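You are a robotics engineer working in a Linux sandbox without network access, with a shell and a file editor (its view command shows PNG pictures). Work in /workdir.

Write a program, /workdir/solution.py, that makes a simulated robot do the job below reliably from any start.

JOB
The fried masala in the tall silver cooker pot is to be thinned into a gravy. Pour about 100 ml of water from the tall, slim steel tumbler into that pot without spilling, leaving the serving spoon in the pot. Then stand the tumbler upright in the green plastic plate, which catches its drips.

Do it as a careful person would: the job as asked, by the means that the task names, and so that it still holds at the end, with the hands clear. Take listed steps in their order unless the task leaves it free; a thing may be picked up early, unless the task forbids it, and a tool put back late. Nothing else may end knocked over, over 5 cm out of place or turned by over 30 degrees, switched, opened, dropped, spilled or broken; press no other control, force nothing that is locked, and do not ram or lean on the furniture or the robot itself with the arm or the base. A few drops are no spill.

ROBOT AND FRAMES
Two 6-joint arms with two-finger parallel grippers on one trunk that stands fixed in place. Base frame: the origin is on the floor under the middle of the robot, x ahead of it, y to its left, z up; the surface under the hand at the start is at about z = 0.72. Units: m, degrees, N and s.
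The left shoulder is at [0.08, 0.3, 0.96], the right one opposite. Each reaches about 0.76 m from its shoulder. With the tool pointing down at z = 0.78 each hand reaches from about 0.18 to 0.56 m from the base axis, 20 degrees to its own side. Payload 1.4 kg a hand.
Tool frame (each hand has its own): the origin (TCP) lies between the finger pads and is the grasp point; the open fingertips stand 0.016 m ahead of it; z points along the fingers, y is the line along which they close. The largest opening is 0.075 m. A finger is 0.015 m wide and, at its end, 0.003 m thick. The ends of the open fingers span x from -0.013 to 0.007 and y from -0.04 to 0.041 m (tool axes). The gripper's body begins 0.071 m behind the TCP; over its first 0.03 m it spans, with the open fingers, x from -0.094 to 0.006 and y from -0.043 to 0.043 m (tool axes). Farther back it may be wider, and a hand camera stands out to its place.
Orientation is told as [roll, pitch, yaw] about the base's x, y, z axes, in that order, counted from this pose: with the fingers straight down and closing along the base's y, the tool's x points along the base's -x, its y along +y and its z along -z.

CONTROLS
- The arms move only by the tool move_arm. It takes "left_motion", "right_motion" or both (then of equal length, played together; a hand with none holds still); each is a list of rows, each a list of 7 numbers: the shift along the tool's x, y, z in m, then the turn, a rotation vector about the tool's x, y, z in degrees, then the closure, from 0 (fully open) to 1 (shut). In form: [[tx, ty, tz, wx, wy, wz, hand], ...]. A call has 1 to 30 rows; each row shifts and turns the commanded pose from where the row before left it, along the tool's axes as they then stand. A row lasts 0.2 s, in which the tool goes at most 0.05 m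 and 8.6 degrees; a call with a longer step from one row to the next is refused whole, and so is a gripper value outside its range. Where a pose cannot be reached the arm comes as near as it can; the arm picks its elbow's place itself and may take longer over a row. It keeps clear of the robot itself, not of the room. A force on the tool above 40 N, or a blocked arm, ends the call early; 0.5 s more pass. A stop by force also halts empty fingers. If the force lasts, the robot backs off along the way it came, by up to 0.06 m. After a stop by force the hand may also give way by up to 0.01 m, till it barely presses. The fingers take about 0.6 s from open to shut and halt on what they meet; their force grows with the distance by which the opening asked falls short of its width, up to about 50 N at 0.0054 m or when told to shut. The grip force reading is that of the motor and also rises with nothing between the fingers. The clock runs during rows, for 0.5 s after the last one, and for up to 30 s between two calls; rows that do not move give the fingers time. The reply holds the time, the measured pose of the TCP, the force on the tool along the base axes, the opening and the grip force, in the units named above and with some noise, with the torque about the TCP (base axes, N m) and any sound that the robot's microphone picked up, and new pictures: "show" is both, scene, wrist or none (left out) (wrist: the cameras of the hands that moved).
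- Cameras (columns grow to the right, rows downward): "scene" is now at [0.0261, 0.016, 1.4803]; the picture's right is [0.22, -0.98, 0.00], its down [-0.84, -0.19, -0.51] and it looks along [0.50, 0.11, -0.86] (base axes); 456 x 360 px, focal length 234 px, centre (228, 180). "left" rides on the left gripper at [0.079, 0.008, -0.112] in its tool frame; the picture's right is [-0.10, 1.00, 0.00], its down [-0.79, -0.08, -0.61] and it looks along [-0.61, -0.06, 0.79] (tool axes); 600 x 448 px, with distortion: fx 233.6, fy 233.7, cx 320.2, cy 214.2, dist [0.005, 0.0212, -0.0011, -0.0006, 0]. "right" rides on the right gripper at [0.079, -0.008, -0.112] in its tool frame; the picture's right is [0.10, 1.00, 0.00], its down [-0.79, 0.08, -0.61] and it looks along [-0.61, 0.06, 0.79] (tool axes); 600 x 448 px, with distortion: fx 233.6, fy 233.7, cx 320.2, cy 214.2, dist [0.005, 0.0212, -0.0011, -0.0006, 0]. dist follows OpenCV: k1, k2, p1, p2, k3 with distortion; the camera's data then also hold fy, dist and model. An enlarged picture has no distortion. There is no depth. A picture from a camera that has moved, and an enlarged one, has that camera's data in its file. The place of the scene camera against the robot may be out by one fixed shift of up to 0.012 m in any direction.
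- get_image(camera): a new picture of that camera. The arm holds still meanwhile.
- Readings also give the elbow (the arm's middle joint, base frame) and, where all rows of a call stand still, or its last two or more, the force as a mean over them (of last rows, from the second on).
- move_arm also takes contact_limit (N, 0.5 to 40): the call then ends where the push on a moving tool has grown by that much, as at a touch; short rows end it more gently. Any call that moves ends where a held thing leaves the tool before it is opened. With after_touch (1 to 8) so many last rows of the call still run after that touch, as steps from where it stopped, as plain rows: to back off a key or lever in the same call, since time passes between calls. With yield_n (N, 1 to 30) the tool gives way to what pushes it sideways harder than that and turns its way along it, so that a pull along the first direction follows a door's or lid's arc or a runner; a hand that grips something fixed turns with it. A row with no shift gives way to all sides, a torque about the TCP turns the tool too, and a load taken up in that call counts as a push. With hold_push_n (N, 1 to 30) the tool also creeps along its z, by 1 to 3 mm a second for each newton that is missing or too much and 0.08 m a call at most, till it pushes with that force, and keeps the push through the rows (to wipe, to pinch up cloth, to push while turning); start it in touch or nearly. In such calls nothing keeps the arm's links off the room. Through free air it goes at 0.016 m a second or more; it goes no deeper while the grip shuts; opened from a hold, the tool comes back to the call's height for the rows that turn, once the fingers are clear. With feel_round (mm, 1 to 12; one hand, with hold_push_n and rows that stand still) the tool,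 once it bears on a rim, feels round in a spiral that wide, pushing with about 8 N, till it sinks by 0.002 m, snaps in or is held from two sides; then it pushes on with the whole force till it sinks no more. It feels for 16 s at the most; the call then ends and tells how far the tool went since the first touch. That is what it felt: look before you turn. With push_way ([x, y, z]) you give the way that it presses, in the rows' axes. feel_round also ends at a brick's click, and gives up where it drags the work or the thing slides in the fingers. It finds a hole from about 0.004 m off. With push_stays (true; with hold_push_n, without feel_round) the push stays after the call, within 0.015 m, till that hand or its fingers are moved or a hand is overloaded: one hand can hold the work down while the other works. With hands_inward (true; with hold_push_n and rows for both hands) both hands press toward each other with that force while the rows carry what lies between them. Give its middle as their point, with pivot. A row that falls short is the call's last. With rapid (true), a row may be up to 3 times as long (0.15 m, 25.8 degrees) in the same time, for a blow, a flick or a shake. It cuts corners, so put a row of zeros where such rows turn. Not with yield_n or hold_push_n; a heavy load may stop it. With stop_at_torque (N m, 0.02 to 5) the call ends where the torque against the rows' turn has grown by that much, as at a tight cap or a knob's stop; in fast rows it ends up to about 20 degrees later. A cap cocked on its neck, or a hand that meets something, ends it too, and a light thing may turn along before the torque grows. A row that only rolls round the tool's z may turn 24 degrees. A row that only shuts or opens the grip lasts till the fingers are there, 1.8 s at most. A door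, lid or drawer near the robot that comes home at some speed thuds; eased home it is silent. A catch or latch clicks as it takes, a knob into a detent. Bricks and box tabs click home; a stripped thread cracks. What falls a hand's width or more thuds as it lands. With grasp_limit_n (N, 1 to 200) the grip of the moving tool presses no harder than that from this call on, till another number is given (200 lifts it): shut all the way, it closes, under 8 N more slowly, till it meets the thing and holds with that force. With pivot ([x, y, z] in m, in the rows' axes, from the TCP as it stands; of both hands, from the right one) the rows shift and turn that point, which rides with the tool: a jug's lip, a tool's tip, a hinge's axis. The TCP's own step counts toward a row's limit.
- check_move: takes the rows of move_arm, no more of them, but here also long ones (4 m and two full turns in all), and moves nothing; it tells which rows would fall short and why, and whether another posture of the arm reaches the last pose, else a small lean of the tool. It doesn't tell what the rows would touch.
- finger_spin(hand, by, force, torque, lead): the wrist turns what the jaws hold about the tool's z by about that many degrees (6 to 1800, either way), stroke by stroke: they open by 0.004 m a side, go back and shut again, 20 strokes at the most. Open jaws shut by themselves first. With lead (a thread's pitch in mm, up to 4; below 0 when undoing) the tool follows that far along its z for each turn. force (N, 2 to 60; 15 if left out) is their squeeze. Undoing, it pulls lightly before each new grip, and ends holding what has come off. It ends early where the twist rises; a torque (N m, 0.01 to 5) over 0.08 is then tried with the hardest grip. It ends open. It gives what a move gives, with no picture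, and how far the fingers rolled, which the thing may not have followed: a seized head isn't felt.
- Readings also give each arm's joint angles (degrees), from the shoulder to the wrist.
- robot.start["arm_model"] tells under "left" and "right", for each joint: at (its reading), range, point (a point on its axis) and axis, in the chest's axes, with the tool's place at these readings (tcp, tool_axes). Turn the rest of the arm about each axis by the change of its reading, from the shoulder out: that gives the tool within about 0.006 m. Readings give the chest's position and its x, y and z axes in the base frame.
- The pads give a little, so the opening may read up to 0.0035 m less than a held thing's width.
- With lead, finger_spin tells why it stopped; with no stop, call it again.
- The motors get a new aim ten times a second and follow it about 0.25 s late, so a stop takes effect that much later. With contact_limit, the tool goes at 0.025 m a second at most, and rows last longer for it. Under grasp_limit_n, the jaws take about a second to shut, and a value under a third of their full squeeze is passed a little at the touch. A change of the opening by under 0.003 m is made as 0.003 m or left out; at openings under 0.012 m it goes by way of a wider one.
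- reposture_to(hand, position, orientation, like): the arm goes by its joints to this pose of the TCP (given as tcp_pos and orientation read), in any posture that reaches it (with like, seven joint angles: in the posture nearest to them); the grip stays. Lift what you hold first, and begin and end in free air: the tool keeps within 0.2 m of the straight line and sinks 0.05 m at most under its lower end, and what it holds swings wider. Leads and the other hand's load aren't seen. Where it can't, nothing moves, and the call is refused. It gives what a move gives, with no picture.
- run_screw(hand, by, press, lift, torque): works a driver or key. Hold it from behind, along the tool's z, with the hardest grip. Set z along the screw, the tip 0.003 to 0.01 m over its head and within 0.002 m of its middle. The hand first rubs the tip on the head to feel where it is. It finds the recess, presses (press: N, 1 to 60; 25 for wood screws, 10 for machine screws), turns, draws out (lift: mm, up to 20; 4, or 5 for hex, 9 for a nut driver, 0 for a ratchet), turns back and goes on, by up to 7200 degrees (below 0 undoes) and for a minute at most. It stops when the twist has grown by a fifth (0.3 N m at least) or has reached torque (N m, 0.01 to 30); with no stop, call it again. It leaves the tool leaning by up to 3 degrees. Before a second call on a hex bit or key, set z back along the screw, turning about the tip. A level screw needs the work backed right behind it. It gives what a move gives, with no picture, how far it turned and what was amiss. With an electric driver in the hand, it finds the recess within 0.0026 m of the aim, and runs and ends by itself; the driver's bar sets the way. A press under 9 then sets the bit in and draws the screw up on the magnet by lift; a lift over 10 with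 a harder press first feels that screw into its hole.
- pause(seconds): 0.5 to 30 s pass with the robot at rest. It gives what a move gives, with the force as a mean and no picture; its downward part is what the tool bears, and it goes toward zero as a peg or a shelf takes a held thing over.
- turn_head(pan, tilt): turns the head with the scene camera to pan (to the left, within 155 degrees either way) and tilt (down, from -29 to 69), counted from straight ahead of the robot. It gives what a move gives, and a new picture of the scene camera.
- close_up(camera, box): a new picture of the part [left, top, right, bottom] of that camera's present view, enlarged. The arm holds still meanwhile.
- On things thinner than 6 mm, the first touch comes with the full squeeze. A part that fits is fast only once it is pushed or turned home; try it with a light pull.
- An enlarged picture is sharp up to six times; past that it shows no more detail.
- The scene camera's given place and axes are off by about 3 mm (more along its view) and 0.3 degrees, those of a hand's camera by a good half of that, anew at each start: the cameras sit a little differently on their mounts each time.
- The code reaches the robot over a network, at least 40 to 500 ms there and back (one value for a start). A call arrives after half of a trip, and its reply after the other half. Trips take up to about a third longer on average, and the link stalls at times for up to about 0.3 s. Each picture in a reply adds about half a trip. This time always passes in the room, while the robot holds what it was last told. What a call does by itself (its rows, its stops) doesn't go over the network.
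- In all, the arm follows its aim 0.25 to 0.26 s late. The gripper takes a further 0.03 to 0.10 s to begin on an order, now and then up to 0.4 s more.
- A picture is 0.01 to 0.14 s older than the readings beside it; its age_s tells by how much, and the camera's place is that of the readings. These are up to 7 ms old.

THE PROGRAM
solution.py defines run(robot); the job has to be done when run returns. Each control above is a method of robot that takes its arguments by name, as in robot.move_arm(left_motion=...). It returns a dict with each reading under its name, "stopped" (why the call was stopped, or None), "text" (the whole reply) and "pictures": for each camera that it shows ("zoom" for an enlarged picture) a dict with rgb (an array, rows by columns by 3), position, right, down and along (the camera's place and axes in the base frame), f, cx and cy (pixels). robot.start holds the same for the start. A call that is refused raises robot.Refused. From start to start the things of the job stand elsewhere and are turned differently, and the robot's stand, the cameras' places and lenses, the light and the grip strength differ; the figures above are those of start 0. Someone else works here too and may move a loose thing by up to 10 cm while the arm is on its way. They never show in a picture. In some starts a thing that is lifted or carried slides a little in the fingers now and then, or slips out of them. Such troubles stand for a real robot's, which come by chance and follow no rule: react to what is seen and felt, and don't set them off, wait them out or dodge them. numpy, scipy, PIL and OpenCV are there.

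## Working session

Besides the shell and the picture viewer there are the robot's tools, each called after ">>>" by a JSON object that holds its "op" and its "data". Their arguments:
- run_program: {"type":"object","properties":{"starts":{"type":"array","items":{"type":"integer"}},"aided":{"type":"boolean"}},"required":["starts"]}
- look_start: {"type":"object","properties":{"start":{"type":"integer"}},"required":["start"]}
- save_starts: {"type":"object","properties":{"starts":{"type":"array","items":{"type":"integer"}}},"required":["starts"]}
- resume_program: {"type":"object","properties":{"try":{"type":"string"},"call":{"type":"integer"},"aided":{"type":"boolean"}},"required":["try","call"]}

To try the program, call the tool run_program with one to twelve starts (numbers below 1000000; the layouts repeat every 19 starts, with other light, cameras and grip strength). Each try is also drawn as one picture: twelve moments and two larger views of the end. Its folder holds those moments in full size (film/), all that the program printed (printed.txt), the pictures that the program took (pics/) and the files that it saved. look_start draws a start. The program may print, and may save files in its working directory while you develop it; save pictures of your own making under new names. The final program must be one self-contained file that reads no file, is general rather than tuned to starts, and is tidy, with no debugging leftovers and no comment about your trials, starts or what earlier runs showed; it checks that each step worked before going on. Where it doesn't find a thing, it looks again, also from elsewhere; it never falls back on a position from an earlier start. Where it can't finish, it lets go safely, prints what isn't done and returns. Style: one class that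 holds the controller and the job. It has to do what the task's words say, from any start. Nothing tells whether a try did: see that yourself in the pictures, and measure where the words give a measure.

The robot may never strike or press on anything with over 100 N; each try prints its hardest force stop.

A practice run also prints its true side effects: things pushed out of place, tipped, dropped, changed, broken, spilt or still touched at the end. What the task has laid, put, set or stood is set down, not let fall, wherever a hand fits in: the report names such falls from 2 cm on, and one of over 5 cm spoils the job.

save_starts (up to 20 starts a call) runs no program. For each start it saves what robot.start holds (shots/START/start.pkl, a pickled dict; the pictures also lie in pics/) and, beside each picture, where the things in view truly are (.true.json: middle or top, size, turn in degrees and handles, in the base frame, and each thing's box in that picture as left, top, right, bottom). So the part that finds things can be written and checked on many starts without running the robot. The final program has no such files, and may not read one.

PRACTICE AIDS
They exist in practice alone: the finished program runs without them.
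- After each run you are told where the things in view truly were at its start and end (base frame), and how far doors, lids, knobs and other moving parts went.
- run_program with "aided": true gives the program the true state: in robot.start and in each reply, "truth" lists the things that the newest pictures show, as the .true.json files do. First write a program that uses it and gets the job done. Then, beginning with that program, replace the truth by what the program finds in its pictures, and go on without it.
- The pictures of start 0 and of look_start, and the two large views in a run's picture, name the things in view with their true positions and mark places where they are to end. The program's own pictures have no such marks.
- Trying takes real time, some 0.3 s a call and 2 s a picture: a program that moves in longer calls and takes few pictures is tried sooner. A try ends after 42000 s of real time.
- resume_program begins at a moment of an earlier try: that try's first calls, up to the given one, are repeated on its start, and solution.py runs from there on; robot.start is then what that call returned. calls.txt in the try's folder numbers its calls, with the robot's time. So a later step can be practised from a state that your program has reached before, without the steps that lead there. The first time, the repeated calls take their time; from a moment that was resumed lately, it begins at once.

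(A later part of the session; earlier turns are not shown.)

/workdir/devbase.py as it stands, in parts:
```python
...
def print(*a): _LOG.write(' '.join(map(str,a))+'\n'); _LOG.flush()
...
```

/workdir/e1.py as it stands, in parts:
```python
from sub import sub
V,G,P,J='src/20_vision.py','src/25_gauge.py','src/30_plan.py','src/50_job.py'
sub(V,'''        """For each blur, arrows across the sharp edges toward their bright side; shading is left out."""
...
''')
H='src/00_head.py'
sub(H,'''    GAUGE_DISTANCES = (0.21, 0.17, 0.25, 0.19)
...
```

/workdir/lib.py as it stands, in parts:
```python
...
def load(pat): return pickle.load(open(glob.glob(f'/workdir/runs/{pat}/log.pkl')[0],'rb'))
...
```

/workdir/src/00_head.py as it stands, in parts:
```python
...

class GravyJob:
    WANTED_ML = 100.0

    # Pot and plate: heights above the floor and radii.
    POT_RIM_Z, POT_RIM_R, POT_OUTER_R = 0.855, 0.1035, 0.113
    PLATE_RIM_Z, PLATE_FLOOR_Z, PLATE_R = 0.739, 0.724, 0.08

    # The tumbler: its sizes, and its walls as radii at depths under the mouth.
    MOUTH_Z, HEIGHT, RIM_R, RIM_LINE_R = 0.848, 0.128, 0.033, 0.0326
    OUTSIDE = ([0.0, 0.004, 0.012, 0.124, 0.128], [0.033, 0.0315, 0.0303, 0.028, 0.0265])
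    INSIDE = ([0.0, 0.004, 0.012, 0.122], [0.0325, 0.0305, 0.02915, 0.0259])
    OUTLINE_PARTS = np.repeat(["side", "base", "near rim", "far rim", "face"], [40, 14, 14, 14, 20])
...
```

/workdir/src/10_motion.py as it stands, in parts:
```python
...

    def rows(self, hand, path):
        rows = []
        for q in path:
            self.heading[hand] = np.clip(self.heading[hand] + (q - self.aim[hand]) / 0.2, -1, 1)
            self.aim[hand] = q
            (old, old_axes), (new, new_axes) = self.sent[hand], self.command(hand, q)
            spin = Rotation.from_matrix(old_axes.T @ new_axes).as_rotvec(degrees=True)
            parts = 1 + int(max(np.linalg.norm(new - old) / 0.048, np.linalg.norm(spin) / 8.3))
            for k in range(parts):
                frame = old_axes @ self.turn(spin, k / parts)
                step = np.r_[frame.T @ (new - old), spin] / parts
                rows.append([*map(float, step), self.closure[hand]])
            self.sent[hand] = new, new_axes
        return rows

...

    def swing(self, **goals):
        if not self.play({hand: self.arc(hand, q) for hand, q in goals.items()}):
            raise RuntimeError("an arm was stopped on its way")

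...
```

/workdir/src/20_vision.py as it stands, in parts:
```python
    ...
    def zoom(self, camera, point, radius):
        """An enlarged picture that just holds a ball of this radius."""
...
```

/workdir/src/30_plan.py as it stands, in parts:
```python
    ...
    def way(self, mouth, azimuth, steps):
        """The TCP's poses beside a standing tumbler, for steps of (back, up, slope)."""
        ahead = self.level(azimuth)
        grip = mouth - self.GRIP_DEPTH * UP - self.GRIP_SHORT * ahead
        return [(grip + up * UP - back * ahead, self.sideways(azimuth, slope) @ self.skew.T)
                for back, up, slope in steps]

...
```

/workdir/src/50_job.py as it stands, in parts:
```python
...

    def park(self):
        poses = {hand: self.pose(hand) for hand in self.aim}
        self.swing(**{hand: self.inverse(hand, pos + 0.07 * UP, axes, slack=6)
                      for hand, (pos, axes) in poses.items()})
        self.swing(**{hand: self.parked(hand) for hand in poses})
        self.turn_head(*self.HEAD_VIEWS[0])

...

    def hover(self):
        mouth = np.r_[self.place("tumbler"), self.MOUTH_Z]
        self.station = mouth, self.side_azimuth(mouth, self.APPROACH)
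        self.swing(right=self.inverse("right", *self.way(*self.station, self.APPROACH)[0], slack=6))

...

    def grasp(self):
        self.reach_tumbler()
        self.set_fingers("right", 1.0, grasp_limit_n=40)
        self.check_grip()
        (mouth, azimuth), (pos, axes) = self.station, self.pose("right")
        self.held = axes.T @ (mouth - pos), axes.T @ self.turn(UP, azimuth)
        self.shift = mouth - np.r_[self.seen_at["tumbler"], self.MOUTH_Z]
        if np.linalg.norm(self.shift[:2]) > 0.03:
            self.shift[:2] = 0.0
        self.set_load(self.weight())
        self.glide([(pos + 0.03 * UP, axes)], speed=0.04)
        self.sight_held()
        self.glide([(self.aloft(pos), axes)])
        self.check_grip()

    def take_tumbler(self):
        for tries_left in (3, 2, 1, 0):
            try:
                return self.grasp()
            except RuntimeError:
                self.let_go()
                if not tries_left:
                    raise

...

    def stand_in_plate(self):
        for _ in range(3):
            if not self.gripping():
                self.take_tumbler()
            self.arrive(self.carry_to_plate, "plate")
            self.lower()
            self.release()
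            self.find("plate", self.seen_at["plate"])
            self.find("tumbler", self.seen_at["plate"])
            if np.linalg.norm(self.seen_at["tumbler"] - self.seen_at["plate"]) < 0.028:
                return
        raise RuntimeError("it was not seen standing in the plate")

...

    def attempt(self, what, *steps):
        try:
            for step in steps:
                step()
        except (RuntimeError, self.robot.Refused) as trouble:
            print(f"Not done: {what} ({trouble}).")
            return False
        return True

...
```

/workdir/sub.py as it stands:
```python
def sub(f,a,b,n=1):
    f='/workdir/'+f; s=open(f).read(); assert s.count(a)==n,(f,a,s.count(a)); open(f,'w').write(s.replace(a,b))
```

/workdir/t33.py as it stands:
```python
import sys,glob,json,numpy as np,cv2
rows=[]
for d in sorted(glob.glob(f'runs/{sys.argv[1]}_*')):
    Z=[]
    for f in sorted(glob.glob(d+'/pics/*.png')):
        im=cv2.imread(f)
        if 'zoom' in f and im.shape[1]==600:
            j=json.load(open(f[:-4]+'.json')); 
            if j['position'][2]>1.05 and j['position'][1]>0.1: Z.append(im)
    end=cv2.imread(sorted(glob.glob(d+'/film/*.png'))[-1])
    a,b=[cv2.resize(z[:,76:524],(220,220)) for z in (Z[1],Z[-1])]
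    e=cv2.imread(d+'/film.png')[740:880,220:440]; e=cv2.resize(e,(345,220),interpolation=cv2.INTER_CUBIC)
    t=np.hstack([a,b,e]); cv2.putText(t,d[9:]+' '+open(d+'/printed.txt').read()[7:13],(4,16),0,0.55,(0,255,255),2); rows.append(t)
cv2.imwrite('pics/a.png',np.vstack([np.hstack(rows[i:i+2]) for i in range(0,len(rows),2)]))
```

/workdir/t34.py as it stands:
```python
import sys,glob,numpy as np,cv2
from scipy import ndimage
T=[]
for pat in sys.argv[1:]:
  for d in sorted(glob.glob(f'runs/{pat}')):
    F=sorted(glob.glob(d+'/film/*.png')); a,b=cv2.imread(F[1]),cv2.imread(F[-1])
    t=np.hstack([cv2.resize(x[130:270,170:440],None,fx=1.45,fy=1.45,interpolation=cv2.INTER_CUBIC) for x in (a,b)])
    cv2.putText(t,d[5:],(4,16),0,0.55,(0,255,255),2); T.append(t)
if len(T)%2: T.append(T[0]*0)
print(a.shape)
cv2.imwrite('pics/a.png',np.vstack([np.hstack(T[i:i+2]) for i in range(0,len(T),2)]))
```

```bash
cd /workdir; cat > e2.py <<'E'
from sub import sub
p='/workdir/src/30_plan.py'; s=open(p).read()
if not s.startswith('\n'): open(p,'w').write('\n'+s)
H,M,V,P,J='src/00_head.py','src/10_motion.py','src/20_vision.py','src/30_plan.py','src/50_job.py'
def doc(f,head,text): sub(f,head+'\n',head+'\n        """'+text+'"""\n')
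sub(H,'class GravyJob:\n','class GravyJob:\n    """The arms\' controller, the vision and the steps of the job."""\n\n')
doc(M,'    def rows(self, hand, path):',"The rows of move_arm that follow a joint path.")
doc(M,'    def swing(self, **goals):',"Take empty hands to these joint angles.")
doc(J,'    def park(self):',"Raise both hands, take them aside and look at the table.")
doc(J,'    def hover(self):',"Bring the right hand above and behind the tumbler.")
doc(J,'    def grasp(self):',"Close on the tumbler and lift it, checking the grip on the way.")
doc(J,'    def take_tumbler(self):',"Take the tumbler; if that fails, let go and begin again with a new look.")
doc(J,'    def stand_in_plate(self):',"Set the tumbler down in the plate, and again if it does not show near the middle.")
doc(J,'    def attempt(self, what, *steps):',"Run these steps; if one fails, print what is not done.")
E
python3 e2.py; sh build.sh final; awk 'length>100' solution.py | wc -l; python3 - <<'E'
import ast
def norm(p):
    t=ast.parse(open(p).read())
    for n in ast.walk(t):
        if isinstance(n,(ast.FunctionDef,ast.ClassDef,ast.Module)) and ast.get_docstring(n): n.body=n.body[1:]
    return ast.dump(t)
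print('same code:',norm('/workdir/solution.py')==norm('/workdir/final_v1.py'))
E
grep -nE "open\(|pickle|truth|print\(|self\.last" solution.py; cp solution.py final_v2.py
```

```text
1009 solution.py
0
same code: True
993:            print(f"Not done: {what} ({trouble}).")
1001:            print(f"Poured {self.poured():.0f} ml into the pot.")
1003:            print("The tumbler stands in the plate.")
```

>>> {"op": "run_program", "data": {"starts": [58,1009,2024,3517,7781,12345,40404,98765,250001,500123,777777,999331]}}

```text
start 58: the program ran to its end; ended at 107 s after 70 calls; force stops 0; side effects: none; picture: runs/024_start58/film.png
truly, at the start (base frame, m): steel tumbler middle [0.64, -0.043, 0.784], turned 133.0 degrees; pressure cooker pot middle [0.58, 0.15, 0.788], turned 90.0 degrees; green plastic plate middle [0.475, -0.247, 0.729], turned -1.0 degrees; steel serving spoon middle [0.597, 0.182, 0.812], turned 61.0 degrees; matchbox middle [0.772, 0.378, 0.727], turned -42.0 degrees; aluminium cover plate middle [0.808, -0.365, 0.801], turned -90.0 degrees; open soya chunk packet middle [0.785, -0.196, 0.734]; soya chunk middle [0.789, -0.204, 0.728], turned 108.0 degrees; black iron pot middle [0.808, -0.365, 0.764], turned -90.0 degrees; soya chunk middle [0.807, -0.202, 0.729], turned 11.0 degrees
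truly, at the end (base frame, m): steel tumbler middle [0.482, -0.247, 0.788], turned 125.0 degrees; pressure cooker pot middle [0.58, 0.15, 0.788], turned 90.0 degrees; green plastic plate middle [0.475, -0.247, 0.729], turned -1.0 degrees; aluminium cover plate middle [0.808, -0.365, 0.801], turned -90.0 degrees; black iron pot middle [0.808, -0.365, 0.764], turned -90.0 degrees
truly, parts that move: power key slides from 0 (shut) to 2 (open) mm: -0 at the start, -0 to -0 on the way, -0 at the end; black gas knob turns from 0 (shut) to 160 (open) degrees: 0 at the start, 0 to 0 on the way, 0 at the end; plus key slides from 0 (shut) to 2 (open) mm: -0 at the start, -0 to -0 on the way, -0 at the end; minus key slides from 0 (shut) to 2 (open) mm: -0 at the start, -0 to -0 on the way, -0 at the end
Poured 103 ml into the pot.
The tumbler stands in the plate.

start 1009: the program ran to its end; ended at 122 s after 69 calls; force stops 0; side effects: none; picture: runs/024_start1009/film.png
truly, at the start (base frame, m): steel tumbler middle [0.678, -0.045, 0.784], turned -119.0 degrees; pressure cooker pot middle [0.58, 0.2, 0.788], turned 90.0 degrees; green plastic plate middle [0.492, -0.173, 0.729], turned -167.0 degrees; steel serving spoon middle [0.597, 0.232, 0.812], turned 61.0 degrees; aluminium cover plate middle [0.808, -0.315, 0.801], turned -90.0 degrees; matchbox middle [0.772, 0.428, 0.727], turned -42.0 degrees; black iron pot middle [0.808, -0.315, 0.764], turned -90.0 degrees; eggshell half middle [0.729, 0.059, 0.732], turned -150.0 degrees; eggshell half middle [0.776, 0.139, 0.732], turned 110.0 degrees; soya chunk middle [0.789, -0.154, 0.728], turned 108.0 degrees; open soya chunk packet middle [0.785, -0.146, 0.734]; eggshell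 half middle [0.763, 0.093, 0.732], turned 160.0 degrees
truly, at the end (base frame, m): steel tumbler middle [0.487, -0.171, 0.788], turned -90.0 degrees; pressure cooker pot middle [0.58, 0.2, 0.788], turned 90.0 degrees; green plastic plate middle [0.492, -0.173, 0.729], turned -167.0 degrees; aluminium cover plate middle [0.808, -0.315, 0.801], turned -90.0 degrees; steel mixing bowl middle [0.78, -0.62, 0.751], turned -90.0 degrees
truly, parts that move: power key slides from 0 (shut) to 2 (open) mm: -0 at the start, -0 to -0 on the way, -0 at the end; plus key slides from 0 (shut) to 2 (open) mm: -0 at the start, -0 to -0 on the way, -0 at the end; black gas knob turns from 0 (shut) to 160 (open) degrees: 0 at the start, 0 to 0 on the way, 0 at the end; minus key slides from 0 (shut) to 2 (open) mm: -0 at the start, -0 to -0 on the way, -0 at the end
Poured 101 ml into the pot.
The tumbler stands in the plate.

start 2024: the program ran to its end; ended at 129 s after 65 calls; force stops 0; side effects: none; picture: runs/024_start2024/film.png
truly, at the start (base frame, m): steel tumbler middle [0.587, 0.052, 0.784], turned 142.0 degrees; pressure cooker pot middle [0.58, 0.25, 0.788], turned 90.0 degrees; green plastic plate middle [0.514, -0.22, 0.729], turned 77.0 degrees; steel serving spoon middle [0.597, 0.282, 0.812], turned 61.0 degrees; eggshell half middle [0.729, 0.109, 0.732], turned -150.0 degrees; aluminium cover plate middle [0.808, -0.265, 0.801], turned -90.0 degrees; eggshell half middle [0.776, 0.189, 0.732], turned 110.0 degrees; eggshell half middle [0.763, 0.143, 0.732], turned 160.0 degrees; black iron pot middle [0.808, -0.265, 0.764], turned -90.0 degrees
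truly, at the end (base frame, m): steel tumbler middle [0.516, -0.214, 0.788], turned 120.0 degrees; pressure cooker pot middle [0.58, 0.25, 0.788], turned 90.0 degrees; green plastic plate middle [0.514, -0.22, 0.729], turned 77.0 degrees; steel mixing bowl middle [0.78, -0.57, 0.751], turned -90.0 degrees; steel serving spoon middle [0.597, 0.279, 0.813], turned 64.0 degrees
truly, parts that move: power key slides from 0 (shut) to 2 (open) mm: -0 at the start, -0 to -0 on the way, -0 at the end; plus key slides from 0 (shut) to 2 (open) mm: -0 at the start, -0 to -0 on the way, -0 at the end; black gas knob turns from 0 (shut) to 160 (open) degrees: 0 at the start, 0 to 0 on the way, 0 at the end; minus key slides from 0 (shut) to 2 (open) mm: -0 at the start, -0 to -0 on the way, -0 at the end
Poured 95 ml into the pot.
The tumbler stands in the plate.

start 3517: the program ran to its end; ended at 116 s after 70 calls; force stops 0; side effects: none; picture: runs/024_start3517/film.png
truly, at the start (base frame, m): steel tumbler middle [0.678, -0.045, 0.784], turned -119.0 degrees; pressure cooker pot middle [0.58, 0.2, 0.788], turned 90.0 degrees; green plastic plate middle [0.492, -0.173, 0.729], turned -167.0 degrees; steel serving spoon middle [0.597, 0.232, 0.812], turned 61.0 degrees; aluminium cover plate middle [0.808, -0.315, 0.801], turned -90.0 degrees; matchbox middle [0.772, 0.428, 0.727], turned -42.0 degrees; black iron pot middle [0.808, -0.315, 0.764], turned -90.0 degrees; eggshell half middle [0.729, 0.059, 0.732], turned -150.0 degrees; eggshell half middle [0.776, 0.139, 0.732], turned 110.0 degrees; soya chunk middle [0.789, -0.154, 0.728], turned 108.0 degrees; open soya chunk packet middle [0.785, -0.146, 0.734]; eggshell half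 middle [0.763, 0.093, 0.732], turned 160.0 degrees
truly, at the end (base frame, m): steel tumbler middle [0.492, -0.17, 0.788], turned -91.0 degrees; pressure cooker pot middle [0.58, 0.2, 0.788], turned 90.0 degrees; green plastic plate middle [0.492, -0.173, 0.729], turned -167.0 degrees; aluminium cover plate middle [0.808, -0.315, 0.801], turned -90.0 degrees; steel mixing bowl middle [0.78, -0.62, 0.751], turned -90.0 degrees
truly, parts that move: power key slides from 0 (shut) to 2 (open) mm: -0 at the start, -0 to -0 on the way, -0 at the end; plus key slides from 0 (shut) to 2 (open) mm: -0 at the start, -0 to -0 on the way, -0 at the end; black gas knob turns from 0 (shut) to 160 (open) degrees: 0 at the start, 0 to 0 on the way, 0 at the end; minus key slides from 0 (shut) to 2 (open) mm: -0 at the start, -0 to -0 on the way, -0 at the end
Poured 103 ml into the pot.
The tumbler stands in the plate.

start 7781: the program ran to its end; ended at 111 s after 65 calls; force stops 0; side effects: none; picture: runs/024_start7781/film.png
truly, at the start (base frame, m): steel tumbler middle [0.587, 0.052, 0.784], turned 142.0 degrees; pressure cooker pot middle [0.58, 0.25, 0.788], turned 90.0 degrees; green plastic plate middle [0.514, -0.22, 0.729], turned 77.0 degrees; steel serving spoon middle [0.597, 0.282, 0.812], turned 61.0 degrees; eggshell half middle [0.729, 0.109, 0.732], turned -150.0 degrees; aluminium cover plate middle [0.808, -0.265, 0.801], turned -90.0 degrees; eggshell half middle [0.776, 0.189, 0.732], turned 110.0 degrees; eggshell half middle [0.763, 0.143, 0.732], turned 160.0 degrees; black iron pot middle [0.808, -0.265, 0.764], turned -90.0 degrees
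truly, at the end (base frame, m): steel tumbler middle [0.514, -0.216, 0.788], turned 120.0 degrees; pressure cooker pot middle [0.58, 0.25, 0.788], turned 90.0 degrees; green plastic plate middle [0.514, -0.22, 0.729], turned 77.0 degrees; steel mixing bowl middle [0.78, -0.57, 0.751], turned -90.0 degrees; steel serving spoon middle [0.594, 0.282, 0.813], turned 61.0 degrees
truly, parts that move: power key slides from 0 (shut) to 2 (open) mm: -0 at the start, -0 to -0 on the way, -0 at the end; plus key slides from 0 (shut) to 2 (open) mm: -0 at the start, -0 to -0 on the way, -0 at the end; black gas knob turns from 0 (shut) to 160 (open) degrees: 0 at the start, 0 to 0 on the way, 0 at the end; minus key slides from 0 (shut) to 2 (open) mm: -0 at the start, -0 to -0 on the way, -0 at the end
Poured 97 ml into the pot.
The tumbler stands in the plate.

start 12345: the program ran to its end; ended at 136 s after 78 calls; force stops 0; side effects: none; picture: runs/024_start12345/film.png
truly, at the start (base frame, m): steel tumbler middle [0.564, -0.002, 0.784], turned -164.0 degrees; pressure cooker pot middle [0.63, 0.2, 0.788], turned 90.0 degrees; green plastic plate middle [0.548, -0.149, 0.729], turned -11.0 degrees; steel serving spoon middle [0.647, 0.232, 0.812], turned 61.0 degrees
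truly, at the end (base frame, m): steel tumbler middle [0.552, -0.145, 0.788], turned -160.0 degrees; pressure cooker pot middle [0.63, 0.2, 0.788], turned 90.0 degrees; green plastic plate middle [0.548, -0.149, 0.729], turned -11.0 degrees
truly, parts that move: black gas knob turns from 0 (shut) to 160 (open) degrees: 0 at the start, 0 to 0 on the way, 0 at the end; power key slides from 0 (shut) to 2 (open) mm: -0 at the start, -0 to -0 on the way, -0 at the end; plus key slides from 0 (shut) to 2 (open) mm: -0 at the start, -0 to -0 on the way, -0 at the end; minus key slides from 0 (shut) to 2 (open) mm: -0 at the start, -0 to -0 on the way, -0 at the end
Poured 100 ml into the pot.
The tumbler stands in the plate.

start 40404: the program ran to its end; ended at 143 s after 73 calls; force stops 0; side effects: none; picture: runs/024_start40404/film.png
truly, at the start (base frame, m): steel tumbler middle [0.587, 0.052, 0.784], turned 142.0 degrees; pressure cooker pot middle [0.58, 0.25, 0.788], turned 90.0 degrees; green plastic plate middle [0.514, -0.22, 0.729], turned 77.0 degrees; steel serving spoon middle [0.597, 0.282, 0.812], turned 61.0 degrees; eggshell half middle [0.729, 0.109, 0.732], turned -150.0 degrees; aluminium cover plate middle [0.808, -0.265, 0.801], turned -90.0 degrees; eggshell half middle [0.776, 0.189, 0.732], turned 110.0 degrees; eggshell half middle [0.763, 0.143, 0.732], turned 160.0 degrees; black iron pot middle [0.808, -0.265, 0.764], turned -90.0 degrees
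truly, at the end (base frame, m): steel tumbler middle [0.518, -0.21, 0.788], turned 121.0 degrees; pressure cooker pot middle [0.58, 0.25, 0.788], turned 90.0 degrees; green plastic plate middle [0.514, -0.22, 0.729], turned 77.0 degrees; steel mixing bowl middle [0.78, -0.57, 0.751], turned -90.0 degrees; steel serving spoon middle [0.594, 0.282, 0.812], turned 61.0 degrees
truly, parts that move: black gas knob turns from 0 (shut) to 160 (open) degrees: 0 at the start, 0 to 0 on the way, 0 at the end; power key slides from 0 (shut) to 2 (open) mm: -0 at the start, -0 to -0 on the way, -0 at the end; plus key slides from 0 (shut) to 2 (open) mm: -0 at the start, -0 to -0 on the way, -0 at the end; minus key slides from 0 (shut) to 2 (open) mm: -0 at the start, -0 to -0 on the way, -0 at the end
Poured 103 ml into the pot.
The tumbler stands in the plate.

start 98765: the program ran to its end; ended at 109 s after 64 calls; force stops 0; side effects: none; picture: runs/024_start98765/film.png
truly, at the start (base frame, m): steel tumbler middle [0.523, -0.022, 0.784], turned -20.0 degrees; pressure cooker pot middle [0.58, 0.2, 0.788], turned 90.0 degrees; green plastic plate middle [0.56, -0.178, 0.729], turned -167.0 degrees; steel serving spoon middle [0.597, 0.232, 0.812], turned 61.0 degrees; aluminium cover plate middle [0.808, -0.315, 0.801], turned -90.0 degrees; matchbox middle [0.772, 0.428, 0.727], turned -42.0 degrees; black iron pot middle [0.808, -0.315, 0.764], turned -90.0 degrees; soya chunk middle [0.769, -0.132, 0.728], turned -171.0 degrees; eggshell half middle [0.729, 0.059, 0.732], turned -150.0 degrees; eggshell half middle [0.776, 0.139, 0.732], turned 110.0 degrees; soya chunk middle [0.789, -0.154, 0.728], turned 108.0 degrees; open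 soya chunk packet middle [0.785, -0.146, 0.734]; eggshell half middle [0.763, 0.093, 0.732], turned 160.0 degrees
truly, at the end (base frame, m): steel tumbler middle [0.563, -0.174, 0.788], turned -38.0 degrees; pressure cooker pot middle [0.58, 0.2, 0.788], turned 90.0 degrees; green plastic plate middle [0.56, -0.178, 0.729], turned -167.0 degrees; aluminium cover plate middle [0.808, -0.315, 0.801], turned -90.0 degrees; steel mixing bowl middle [0.78, -0.62, 0.751], turned -90.0 degrees
truly, parts that move: power key slides from 0 (shut) to 2 (open) mm: -0 at the start, -0 to -0 on the way, -0 at the end; black gas knob turns from 0 (shut) to 160 (open) degrees: 0 at the start, 0 to 0 on the way, 0 at the end; plus key slides from 0 (shut) to 2 (open) mm: -0 at the start, -0 to -0 on the way, -0 at the end; minus key slides from 0 (shut) to 2 (open) mm: -0 at the start, -0 to -0 on the way, -0 at the end
Poured 101 ml into the pot.
The tumbler stands in the plate.

start 250001: the program ran to its end; ended at 110 s after 70 calls; force stops 0; side effects: none; picture: runs/024_start250001/film.png
truly, at the start (base frame, m): steel tumbler middle [0.644, -0.075, 0.784], turned -160.0 degrees; pressure cooker pot middle [0.58, 0.25, 0.788], turned 90.0 degrees; green plastic plate middle [0.527, -0.258, 0.729], turned 8.0 degrees; steel serving spoon middle [0.597, 0.282, 0.812], turned 61.0 degrees; eggshell half middle [0.729, 0.109, 0.732], turned -150.0 degrees; aluminium cover plate middle [0.808, -0.265, 0.801], turned -90.0 degrees; eggshell half middle [0.776, 0.189, 0.732], turned 110.0 degrees; eggshell half middle [0.763, 0.143, 0.732], turned 160.0 degrees; black iron pot middle [0.808, -0.265, 0.764], turned -90.0 degrees
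truly, at the end (base frame, m): steel tumbler middle [0.535, -0.254, 0.788], turned -173.0 degrees; pressure cooker pot middle [0.58, 0.249, 0.788], turned 90.0 degrees; green plastic plate middle [0.527, -0.258, 0.729], turned 8.0 degrees; steel mixing bowl middle [0.78, -0.57, 0.751], turned -90.0 degrees
truly, parts that move: power key slides from 0 (shut) to 2 (open) mm: -0 at the start, -0 to -0 on the way, -0 at the end; black gas knob turns from 0 (shut) to 160 (open) degrees: 0 at the start, 0 to 0 on the way, 0 at the end; plus key slides from 0 (shut) to 2 (open) mm: -0 at the start, -0 to -0 on the way, -0 at the end
Poured 106 ml into the pot.
The tumbler stands in the plate.

start 500123: the program ran to its end; ended at 120 s after 67 calls; force stops 0; side effects: none; picture: runs/024_start500123/film.png
truly, at the start (base frame, m): steel tumbler middle [0.51, -0.008, 0.784], turned -112.0 degrees; pressure cooker pot middle [0.58, 0.2, 0.788], turned 90.0 degrees; green plastic plate middle [0.533, -0.204, 0.729], turned -70.0 degrees; steel serving spoon middle [0.597, 0.232, 0.812], turned 61.0 degrees; aluminium cover plate middle [0.808, -0.315, 0.801], turned -90.0 degrees; matchbox middle [0.772, 0.428, 0.727], turned -42.0 degrees; black iron pot middle [0.808, -0.315, 0.764], turned -90.0 degrees; soya chunk middle [0.769, -0.132, 0.728], turned -171.0 degrees; eggshell half middle [0.729, 0.059, 0.732], turned -150.0 degrees; eggshell half middle [0.776, 0.139, 0.732], turned 110.0 degrees; soya chunk middle [0.789, -0.154, 0.728], turned 108.0 degrees; open soya chunk packet middle [0.785, -0.146, 0.734]; eggshell half middle [0.763, 0.093, 0.732], turned 160.0 degrees
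truly, at the end (base frame, m): steel tumbler middle [0.534, -0.201, 0.788], turned -132.0 degrees; pressure cooker pot middle [0.58, 0.2, 0.788], turned 90.0 degrees; green plastic plate middle [0.533, -0.204, 0.729], turned -70.0 degrees; aluminium cover plate middle [0.808, -0.315, 0.801], turned -90.0 degrees; steel mixing bowl middle [0.78, -0.62, 0.751], turned -90.0 degrees
truly, parts that move: power key slides from 0 (shut) to 2 (open) mm: -0 at the start, -0 to -0 on the way, -0 at the end; black gas knob turns from 0 (shut) to 160 (open) degrees: 0 at the start, 0 to 0 on the way, 0 at the end; plus key slides from 0 (shut) to 2 (open) mm: -0 at the start, -0 to -0 on the way, -0 at the end; minus key slides from 0 (shut) to 2 (open) mm: -0 at the start, -0 to -0 on the way, -0 at the end
Poured 98 ml into the pot.
The tumbler stands in the plate.

start 777777: the program ran to its end; ended at 103 s after 65 calls; force stops 0; side effects: none; picture: runs/024_start777777/film.png
truly, at the start (base frame, m): steel tumbler middle [0.51, 0.035, 0.784], turned 86.0 degrees; pressure cooker pot middle [0.58, 0.2, 0.788], turned 90.0 degrees; green plastic plate middle [0.496, -0.228, 0.729], turned -122.0 degrees; steel serving spoon middle [0.597, 0.232, 0.812], turned 61.0 degrees; aluminium cover plate middle [0.808, -0.315, 0.801], turned -90.0 degrees; matchbox middle [0.772, 0.428, 0.727], turned -42.0 degrees; black iron pot middle [0.808, -0.315, 0.764], turned -90.0 degrees; soya chunk middle [0.769, -0.132, 0.728], turned -171.0 degrees; eggshell half middle [0.729, 0.059, 0.732], turned -150.0 degrees; eggshell half middle [0.776, 0.139, 0.732], turned 110.0 degrees; soya chunk middle [0.789, -0.154, 0.728], turned 108.0 degrees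; open soya chunk packet middle [0.785, -0.146, 0.734]; eggshell half middle [0.763, 0.093, 0.732], turned 160.0 degrees
truly, at the end (base frame, m): steel tumbler middle [0.496, -0.225, 0.788], turned 60.0 degrees; pressure cooker pot middle [0.58, 0.2, 0.788], turned 90.0 degrees; green plastic plate middle [0.496, -0.228, 0.729], turned -122.0 degrees; aluminium cover plate middle [0.808, -0.315, 0.801], turned -90.0 degrees; steel mixing bowl middle [0.78, -0.62, 0.751], turned -90.0 degrees
truly, parts that move: power key slides from 0 (shut) to 2 (open) mm: -0 at the start, -0 to -0 on the way, -0 at the end; black gas knob turns from 0 (shut) to 160 (open) degrees: 0 at the start, 0 to 0 on the way, 0 at the end; plus key slides from 0 (shut) to 2 (open) mm: -0 at the start, -0 to -0 on the way, -0 at the end; minus key slides from 0 (shut) to 2 (open) mm: -0 at the start, -0 to -0 on the way, -0 at the end
Poured 97 ml into the pot.
The tumbler stands in the plate.

start 999331: the program ran to its end; ended at 146 s after 78 calls; force stops 0; side effects: none; picture: runs/024_start999331/film.png
truly, at the start (base frame, m): steel tumbler middle [0.514, -0.024, 0.784], turned -72.0 degrees; pressure cooker pot middle [0.58, 0.2, 0.788], turned 90.0 degrees; green plastic plate middle [0.477, -0.256, 0.729], turned 93.0 degrees; steel serving spoon middle [0.597, 0.232, 0.812], turned 61.0 degrees; aluminium cover plate middle [0.808, -0.315, 0.801], turned -90.0 degrees; matchbox middle [0.772, 0.428, 0.727], turned -42.0 degrees; black iron pot middle [0.808, -0.315, 0.764], turned -90.0 degrees; eggshell half middle [0.729, 0.059, 0.732], turned -150.0 degrees; eggshell half middle [0.776, 0.139, 0.732], turned 110.0 degrees; soya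 chunk middle [0.769, -0.132, 0.728], turned -171.0 degrees; soya chunk middle [0.789, -0.154, 0.728], turned 108.0 degrees; open soya chunk packet middle [0.785, -0.146, 0.734]; eggshell half middle [0.763, 0.093, 0.732], turned 160.0 degrees
truly, at the end (base frame, m): steel tumbler middle [0.482, -0.247, 0.788], turned -70.0 degrees; pressure cooker pot middle [0.58, 0.2, 0.788], turned 90.0 degrees; green plastic plate middle [0.477, -0.256, 0.729], turned 93.0 degrees; aluminium cover plate middle [0.808, -0.315, 0.801], turned -90.0 degrees; steel mixing bowl middle [0.78, -0.62, 0.751], turned -90.0 degrees; black iron pot middle [0.808, -0.315, 0.764], turned -90.0 degrees
truly, parts that move: black gas knob turns from 0 (shut) to 160 (open) degrees: 0 at the start, 0 to 0 on the way, 0 at the end; power key slides from 0 (shut) to 2 (open) mm: -0 at the start, -0 to -0 on the way, -0 at the end; plus key slides from 0 (shut) to 2 (open) mm: -0 at the start, -0 to -0 on the way, -0 at the end
Poured 97 ml into the pot.
The tumbler stands in the plate.
```

```bash
cd /workdir; cmp solution.py final_v2.py && echo unchanged; python3 t33.py 024; cp pics/a.png pics/b.png; sed -i 's/x\[130:270,170:440\],None,fx=1.45,fy=1.45/x[130:270,130:400],None,fx=1.45,fy=1.45/' t34.py; python3 t34.py '024_*'; cp pics/a.png pics/c.png; ls runs/024_start250001/film; cat runs/024_start250001/calls.txt | tr '\n' ';'
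```

```text
unchanged
(400, 640, 3)
00_0s.png
01_6s.png
02_8s.png
03_15s.png
04_27s.png
05_40s.png
06_48s.png
07_60s.png
08_74s.png
09_92s.png
10_98s.png
11_110s.png
1 1.2 s move_arm;2 4.1 s move_arm;3 5.3 s turn_head;4 6.5 s turn_head;5 6.7 s close_up;6 7.1 s close_up;7 8.3 s turn_head;8 8.5 s close_up;9 8.8 s close_up;10 10.0 s turn_head;11 10.2 s close_up;12 10.9 s close_up;13 14.4 s move_arm;14 14.6 s close_up;15 14.8 s close_up;16 15.0 s close_up;17 15.2 s close_up;18 19.0 s move_arm;19 19.1 s close_up;20 21.0 s close_up;21 21.2 s close_up;22 23.1 s move_arm;23 24.2 s move_arm;24 24.3 s close_up;25 27.5 s move_arm;26 28.5 s move_arm;27 29.6 s move_arm;28 29.7 s close_up;29 32.9 s move_arm;30 33.0 s close_up;31 36.6 s move_arm;32 37.9 s move_arm;33 39.7 s move_arm;34 39.8 s close_up;35 43.8 s move_arm;36 48.0 s move_arm;37 54.1 s move_arm;38 54.2 s close_up;39 54.4 s close_up;40 60.1 s move_arm;41 60.2 s close_up;42 61.2 s close_up;43 63.6 s move_arm;44 63.7 s close_up;45 64.6 s close_up;46 66.0 s close_up;47 68.6 s move_arm;48 74.2 s move_arm;49 75.3 s move_arm;50 77.5 s pause;51 80.9 s move_arm;52 81.0 s close_up;53 83.5 s move_arm;54 83.6 s close_up;55 84.4 s close_up;56 92.5 s move_arm;57 93.3 s move_arm;58 93.4 s close_up;59 95.1 s close_up;60 98.0 s move_arm;61 99.0 s move_arm;62 100.1 s move_arm;63 101.3 s move_arm;64 103.0 s move_arm;65 106.6 s move_arm;66 109.2 s move_arm;67 109.3 s close_up;68 109.5 s close_up;69 109.7 s close_up;70 109.9 s close_up;
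```

View /workdir/pics/b.png

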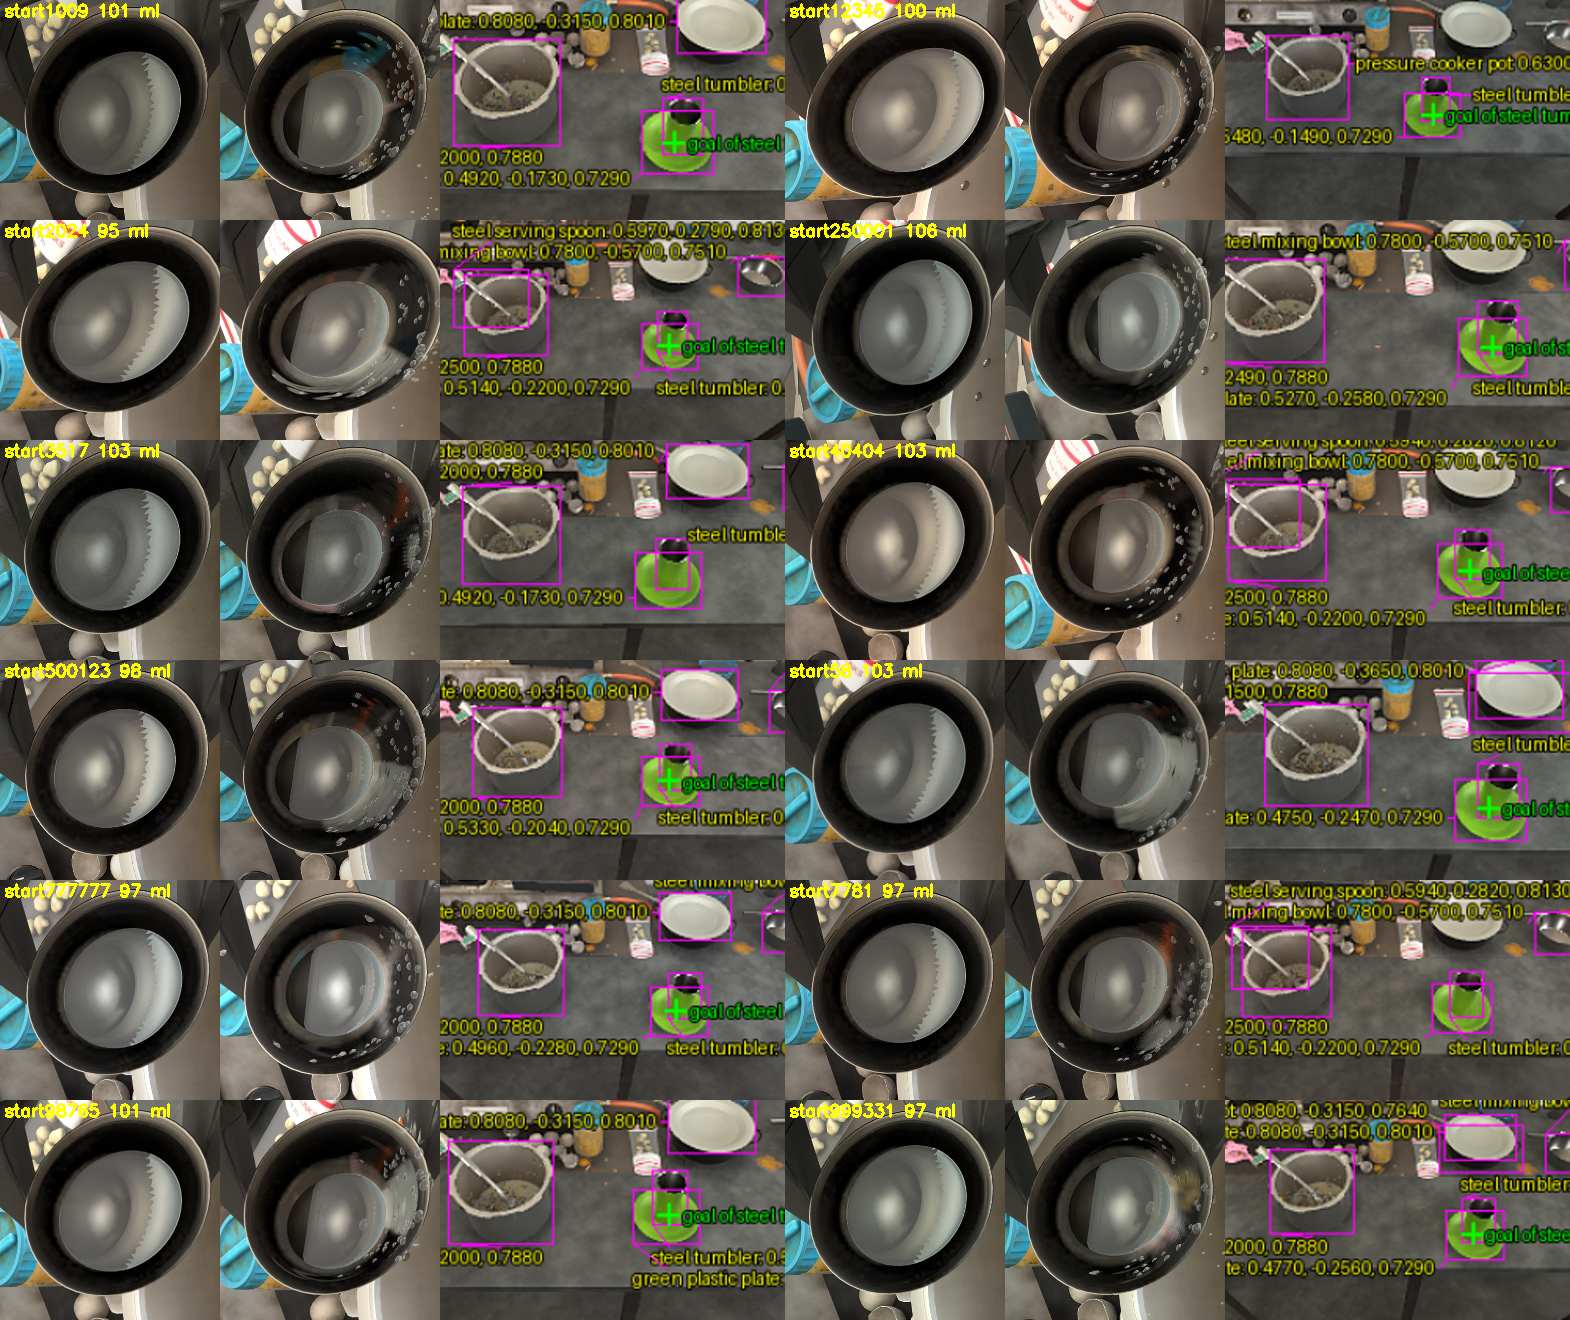

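View /workdir/pics/c.png

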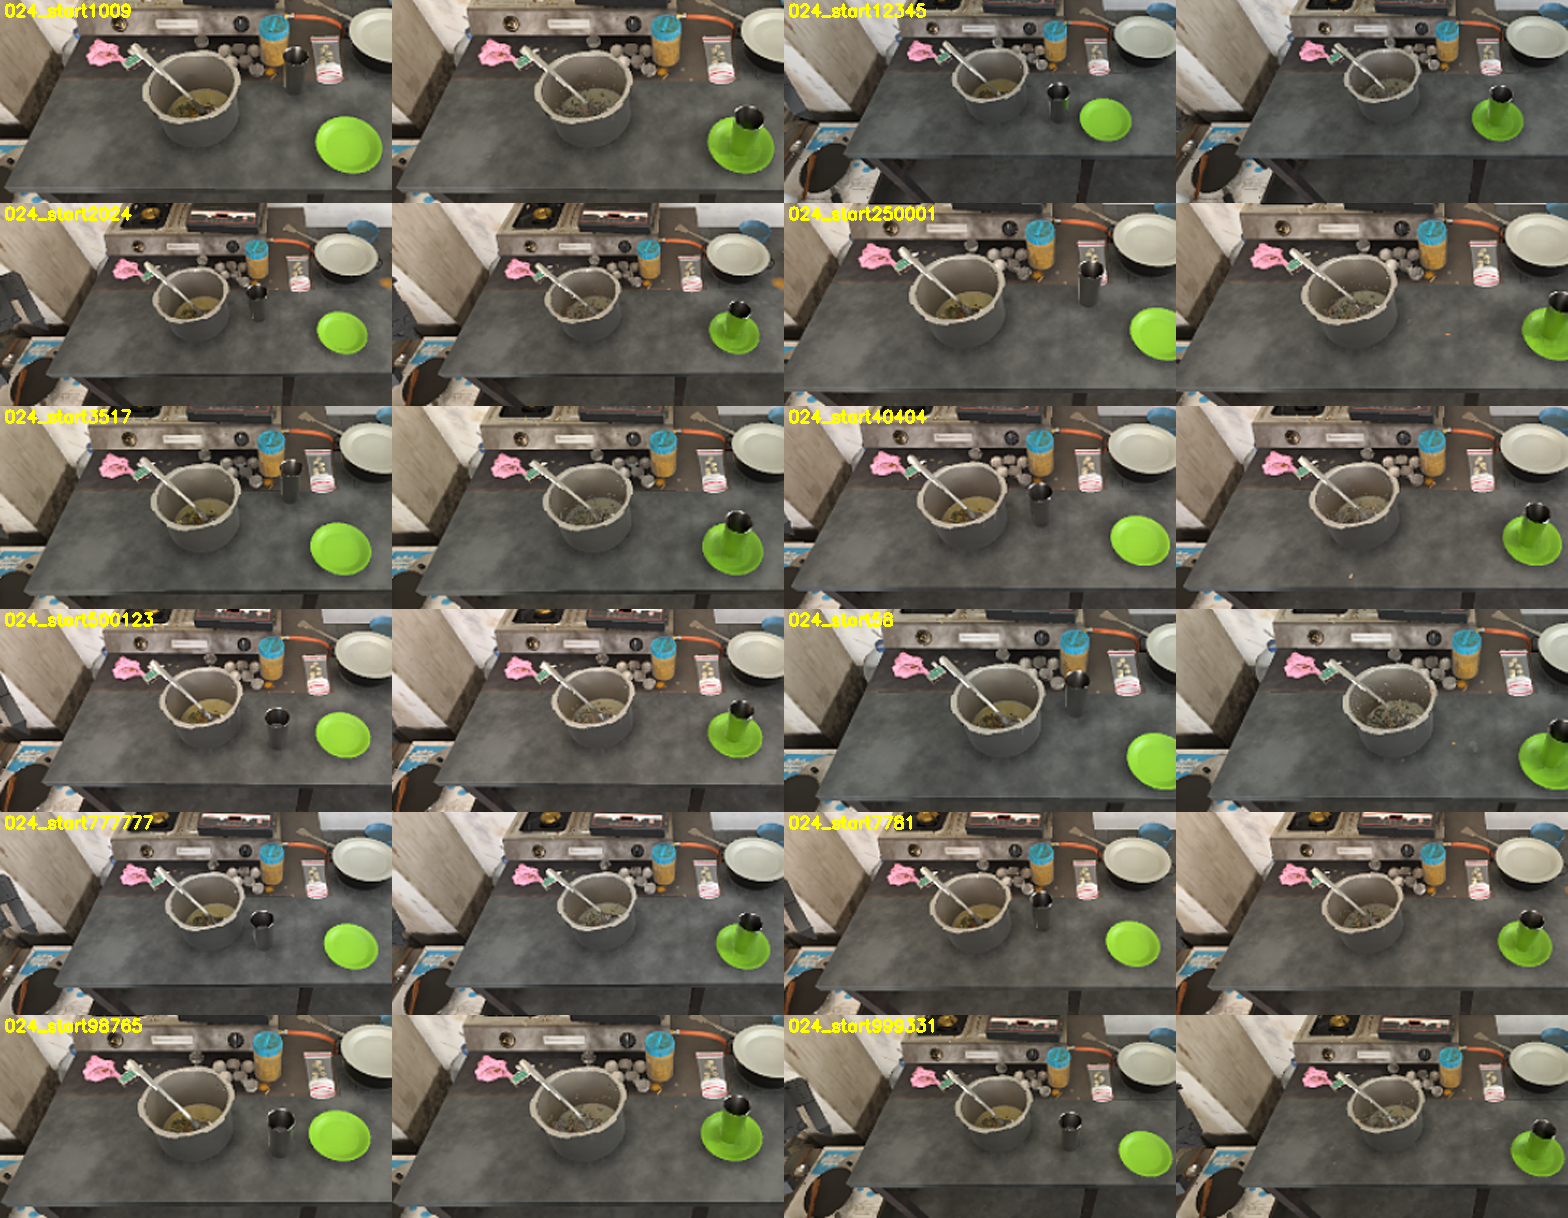

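```bash
cd /workdir; ls runs/024_start250001/pics | grep png | tr '\n' ' '; python3 - <<'E'
import cv2,glob,json,numpy as np
d='runs/024_start250001'
F=sorted(glob.glob(d+'/film/*.png'))
a=[cv2.resize(cv2.imread(F[i])[90:270,170:400],(456,360),interpolation=cv2.INTER_CUBIC) for i in (6,7,8,9)]
Z=[]
for f in sorted(glob.glob(d+'/pics/*zoom.png')):
    j=json.load(open(f[:-4]+'.json')); Z.append((f,j))
    print(f[-12:],np.round(j['position'],3),round(j['f']))
pick=[f for f,j in Z][-15:-5]
b=[]
for f in pick:
    im=cv2.resize(cv2.imread(f),(456,360)); cv2.putText(im,f[-12:],(4,16),0,0.55,(0,255,255),2); b.append(im)
b=[b[i] for i in (0,1,3,5,6,7,8,9)]
cv2.imwrite('pics/a.png',np.vstack([np.hstack(a),np.hstack(b[:4]),np.hstack(b[4:])]))
E
```

```text
000_left.png 000_right.png 000_scene.png 003_scene.png 004_scene.png 005_zoom.png 006_zoom.png 007_scene.png 008_zoom.png 009_zoom.png 010_scene.png 011_zoom.png 012_zoom.png 014_zoom.png 015_zoom.png 016_zoom.png 017_zoom.png 020_zoom.png 021_zoom.png 023_zoom.png 026_zoom.png 031_zoom.png 034_zoom.png 039_zoom.png 045_zoom.png 046_zoom.png 049_zoom.png 050_zoom.png 052_zoom.png 053_zoom.png 054_zoom.png 063_zoom.png 065_zoom.png 066_zoom.png 070_zoom.png 071_zoom.png 081_zoom.png 082_zoom.png 083_zoom.png 084_zoom.png 005_zoom.png [0.036 0.    1.49 ] 398
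006_zoom.png [0.036 0.    1.49 ] 901
008_zoom.png [0.036 0.    1.49 ] 484
009_zoom.png [0.036 0.    1.49 ] 1292
011_zoom.png [0.036 0.    1.49 ] 507
012_zoom.png [0.036 0.    1.49 ] 1292
014_zoom.png [0.036 0.    1.49 ] 901
015_zoom.png [0.036 0.    1.49 ] 1292
016_zoom.png [0.036 0.    1.49 ] 1292
017_zoom.png [ 0.417 -0.175  0.943] 487
020_zoom.png [ 0.458 -0.163  0.759] 421
021_zoom.png [0.036 0.    1.49 ] 1292
023_zoom.png [0.036 0.    1.49 ] 1292
026_zoom.png [ 0.485 -0.149  0.742] 434
031_zoom.png [ 0.508 -0.137  0.74 ] 390
034_zoom.png [ 0.528 -0.124  0.743] 340
039_zoom.png [ 0.527 -0.124  0.768] 290
045_zoom.png [0.036 0.    1.49 ] 901
046_zoom.png [0.526 0.055 0.948] 294
049_zoom.png [0.435 0.308 1.136] 552
050_zoom.png [0.435 0.308 1.136] 866
052_zoom.png [0.456 0.29  1.109] 453
053_zoom.png [0.456 0.29  1.109] 703
054_zoom.png [0.036 0.    1.49 ] 901
063_zoom.png [0.53  0.059 0.951] 294
065_zoom.png [0.421 0.307 1.144] 554
066_zoom.png [0.421 0.307 1.144] 867
070_zoom.png [ 0.39  -0.273  0.777] 298
071_zoom.png [0.036 0.    1.49 ] 1292
081_zoom.png [0.036 0.    1.49 ] 783
082_zoom.png [0.036 0.    1.49 ] 1292
083_zoom.png [0.036 0.    1.49 ] 923
084_zoom.png [0.036 0.    1.49 ] 1292
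```

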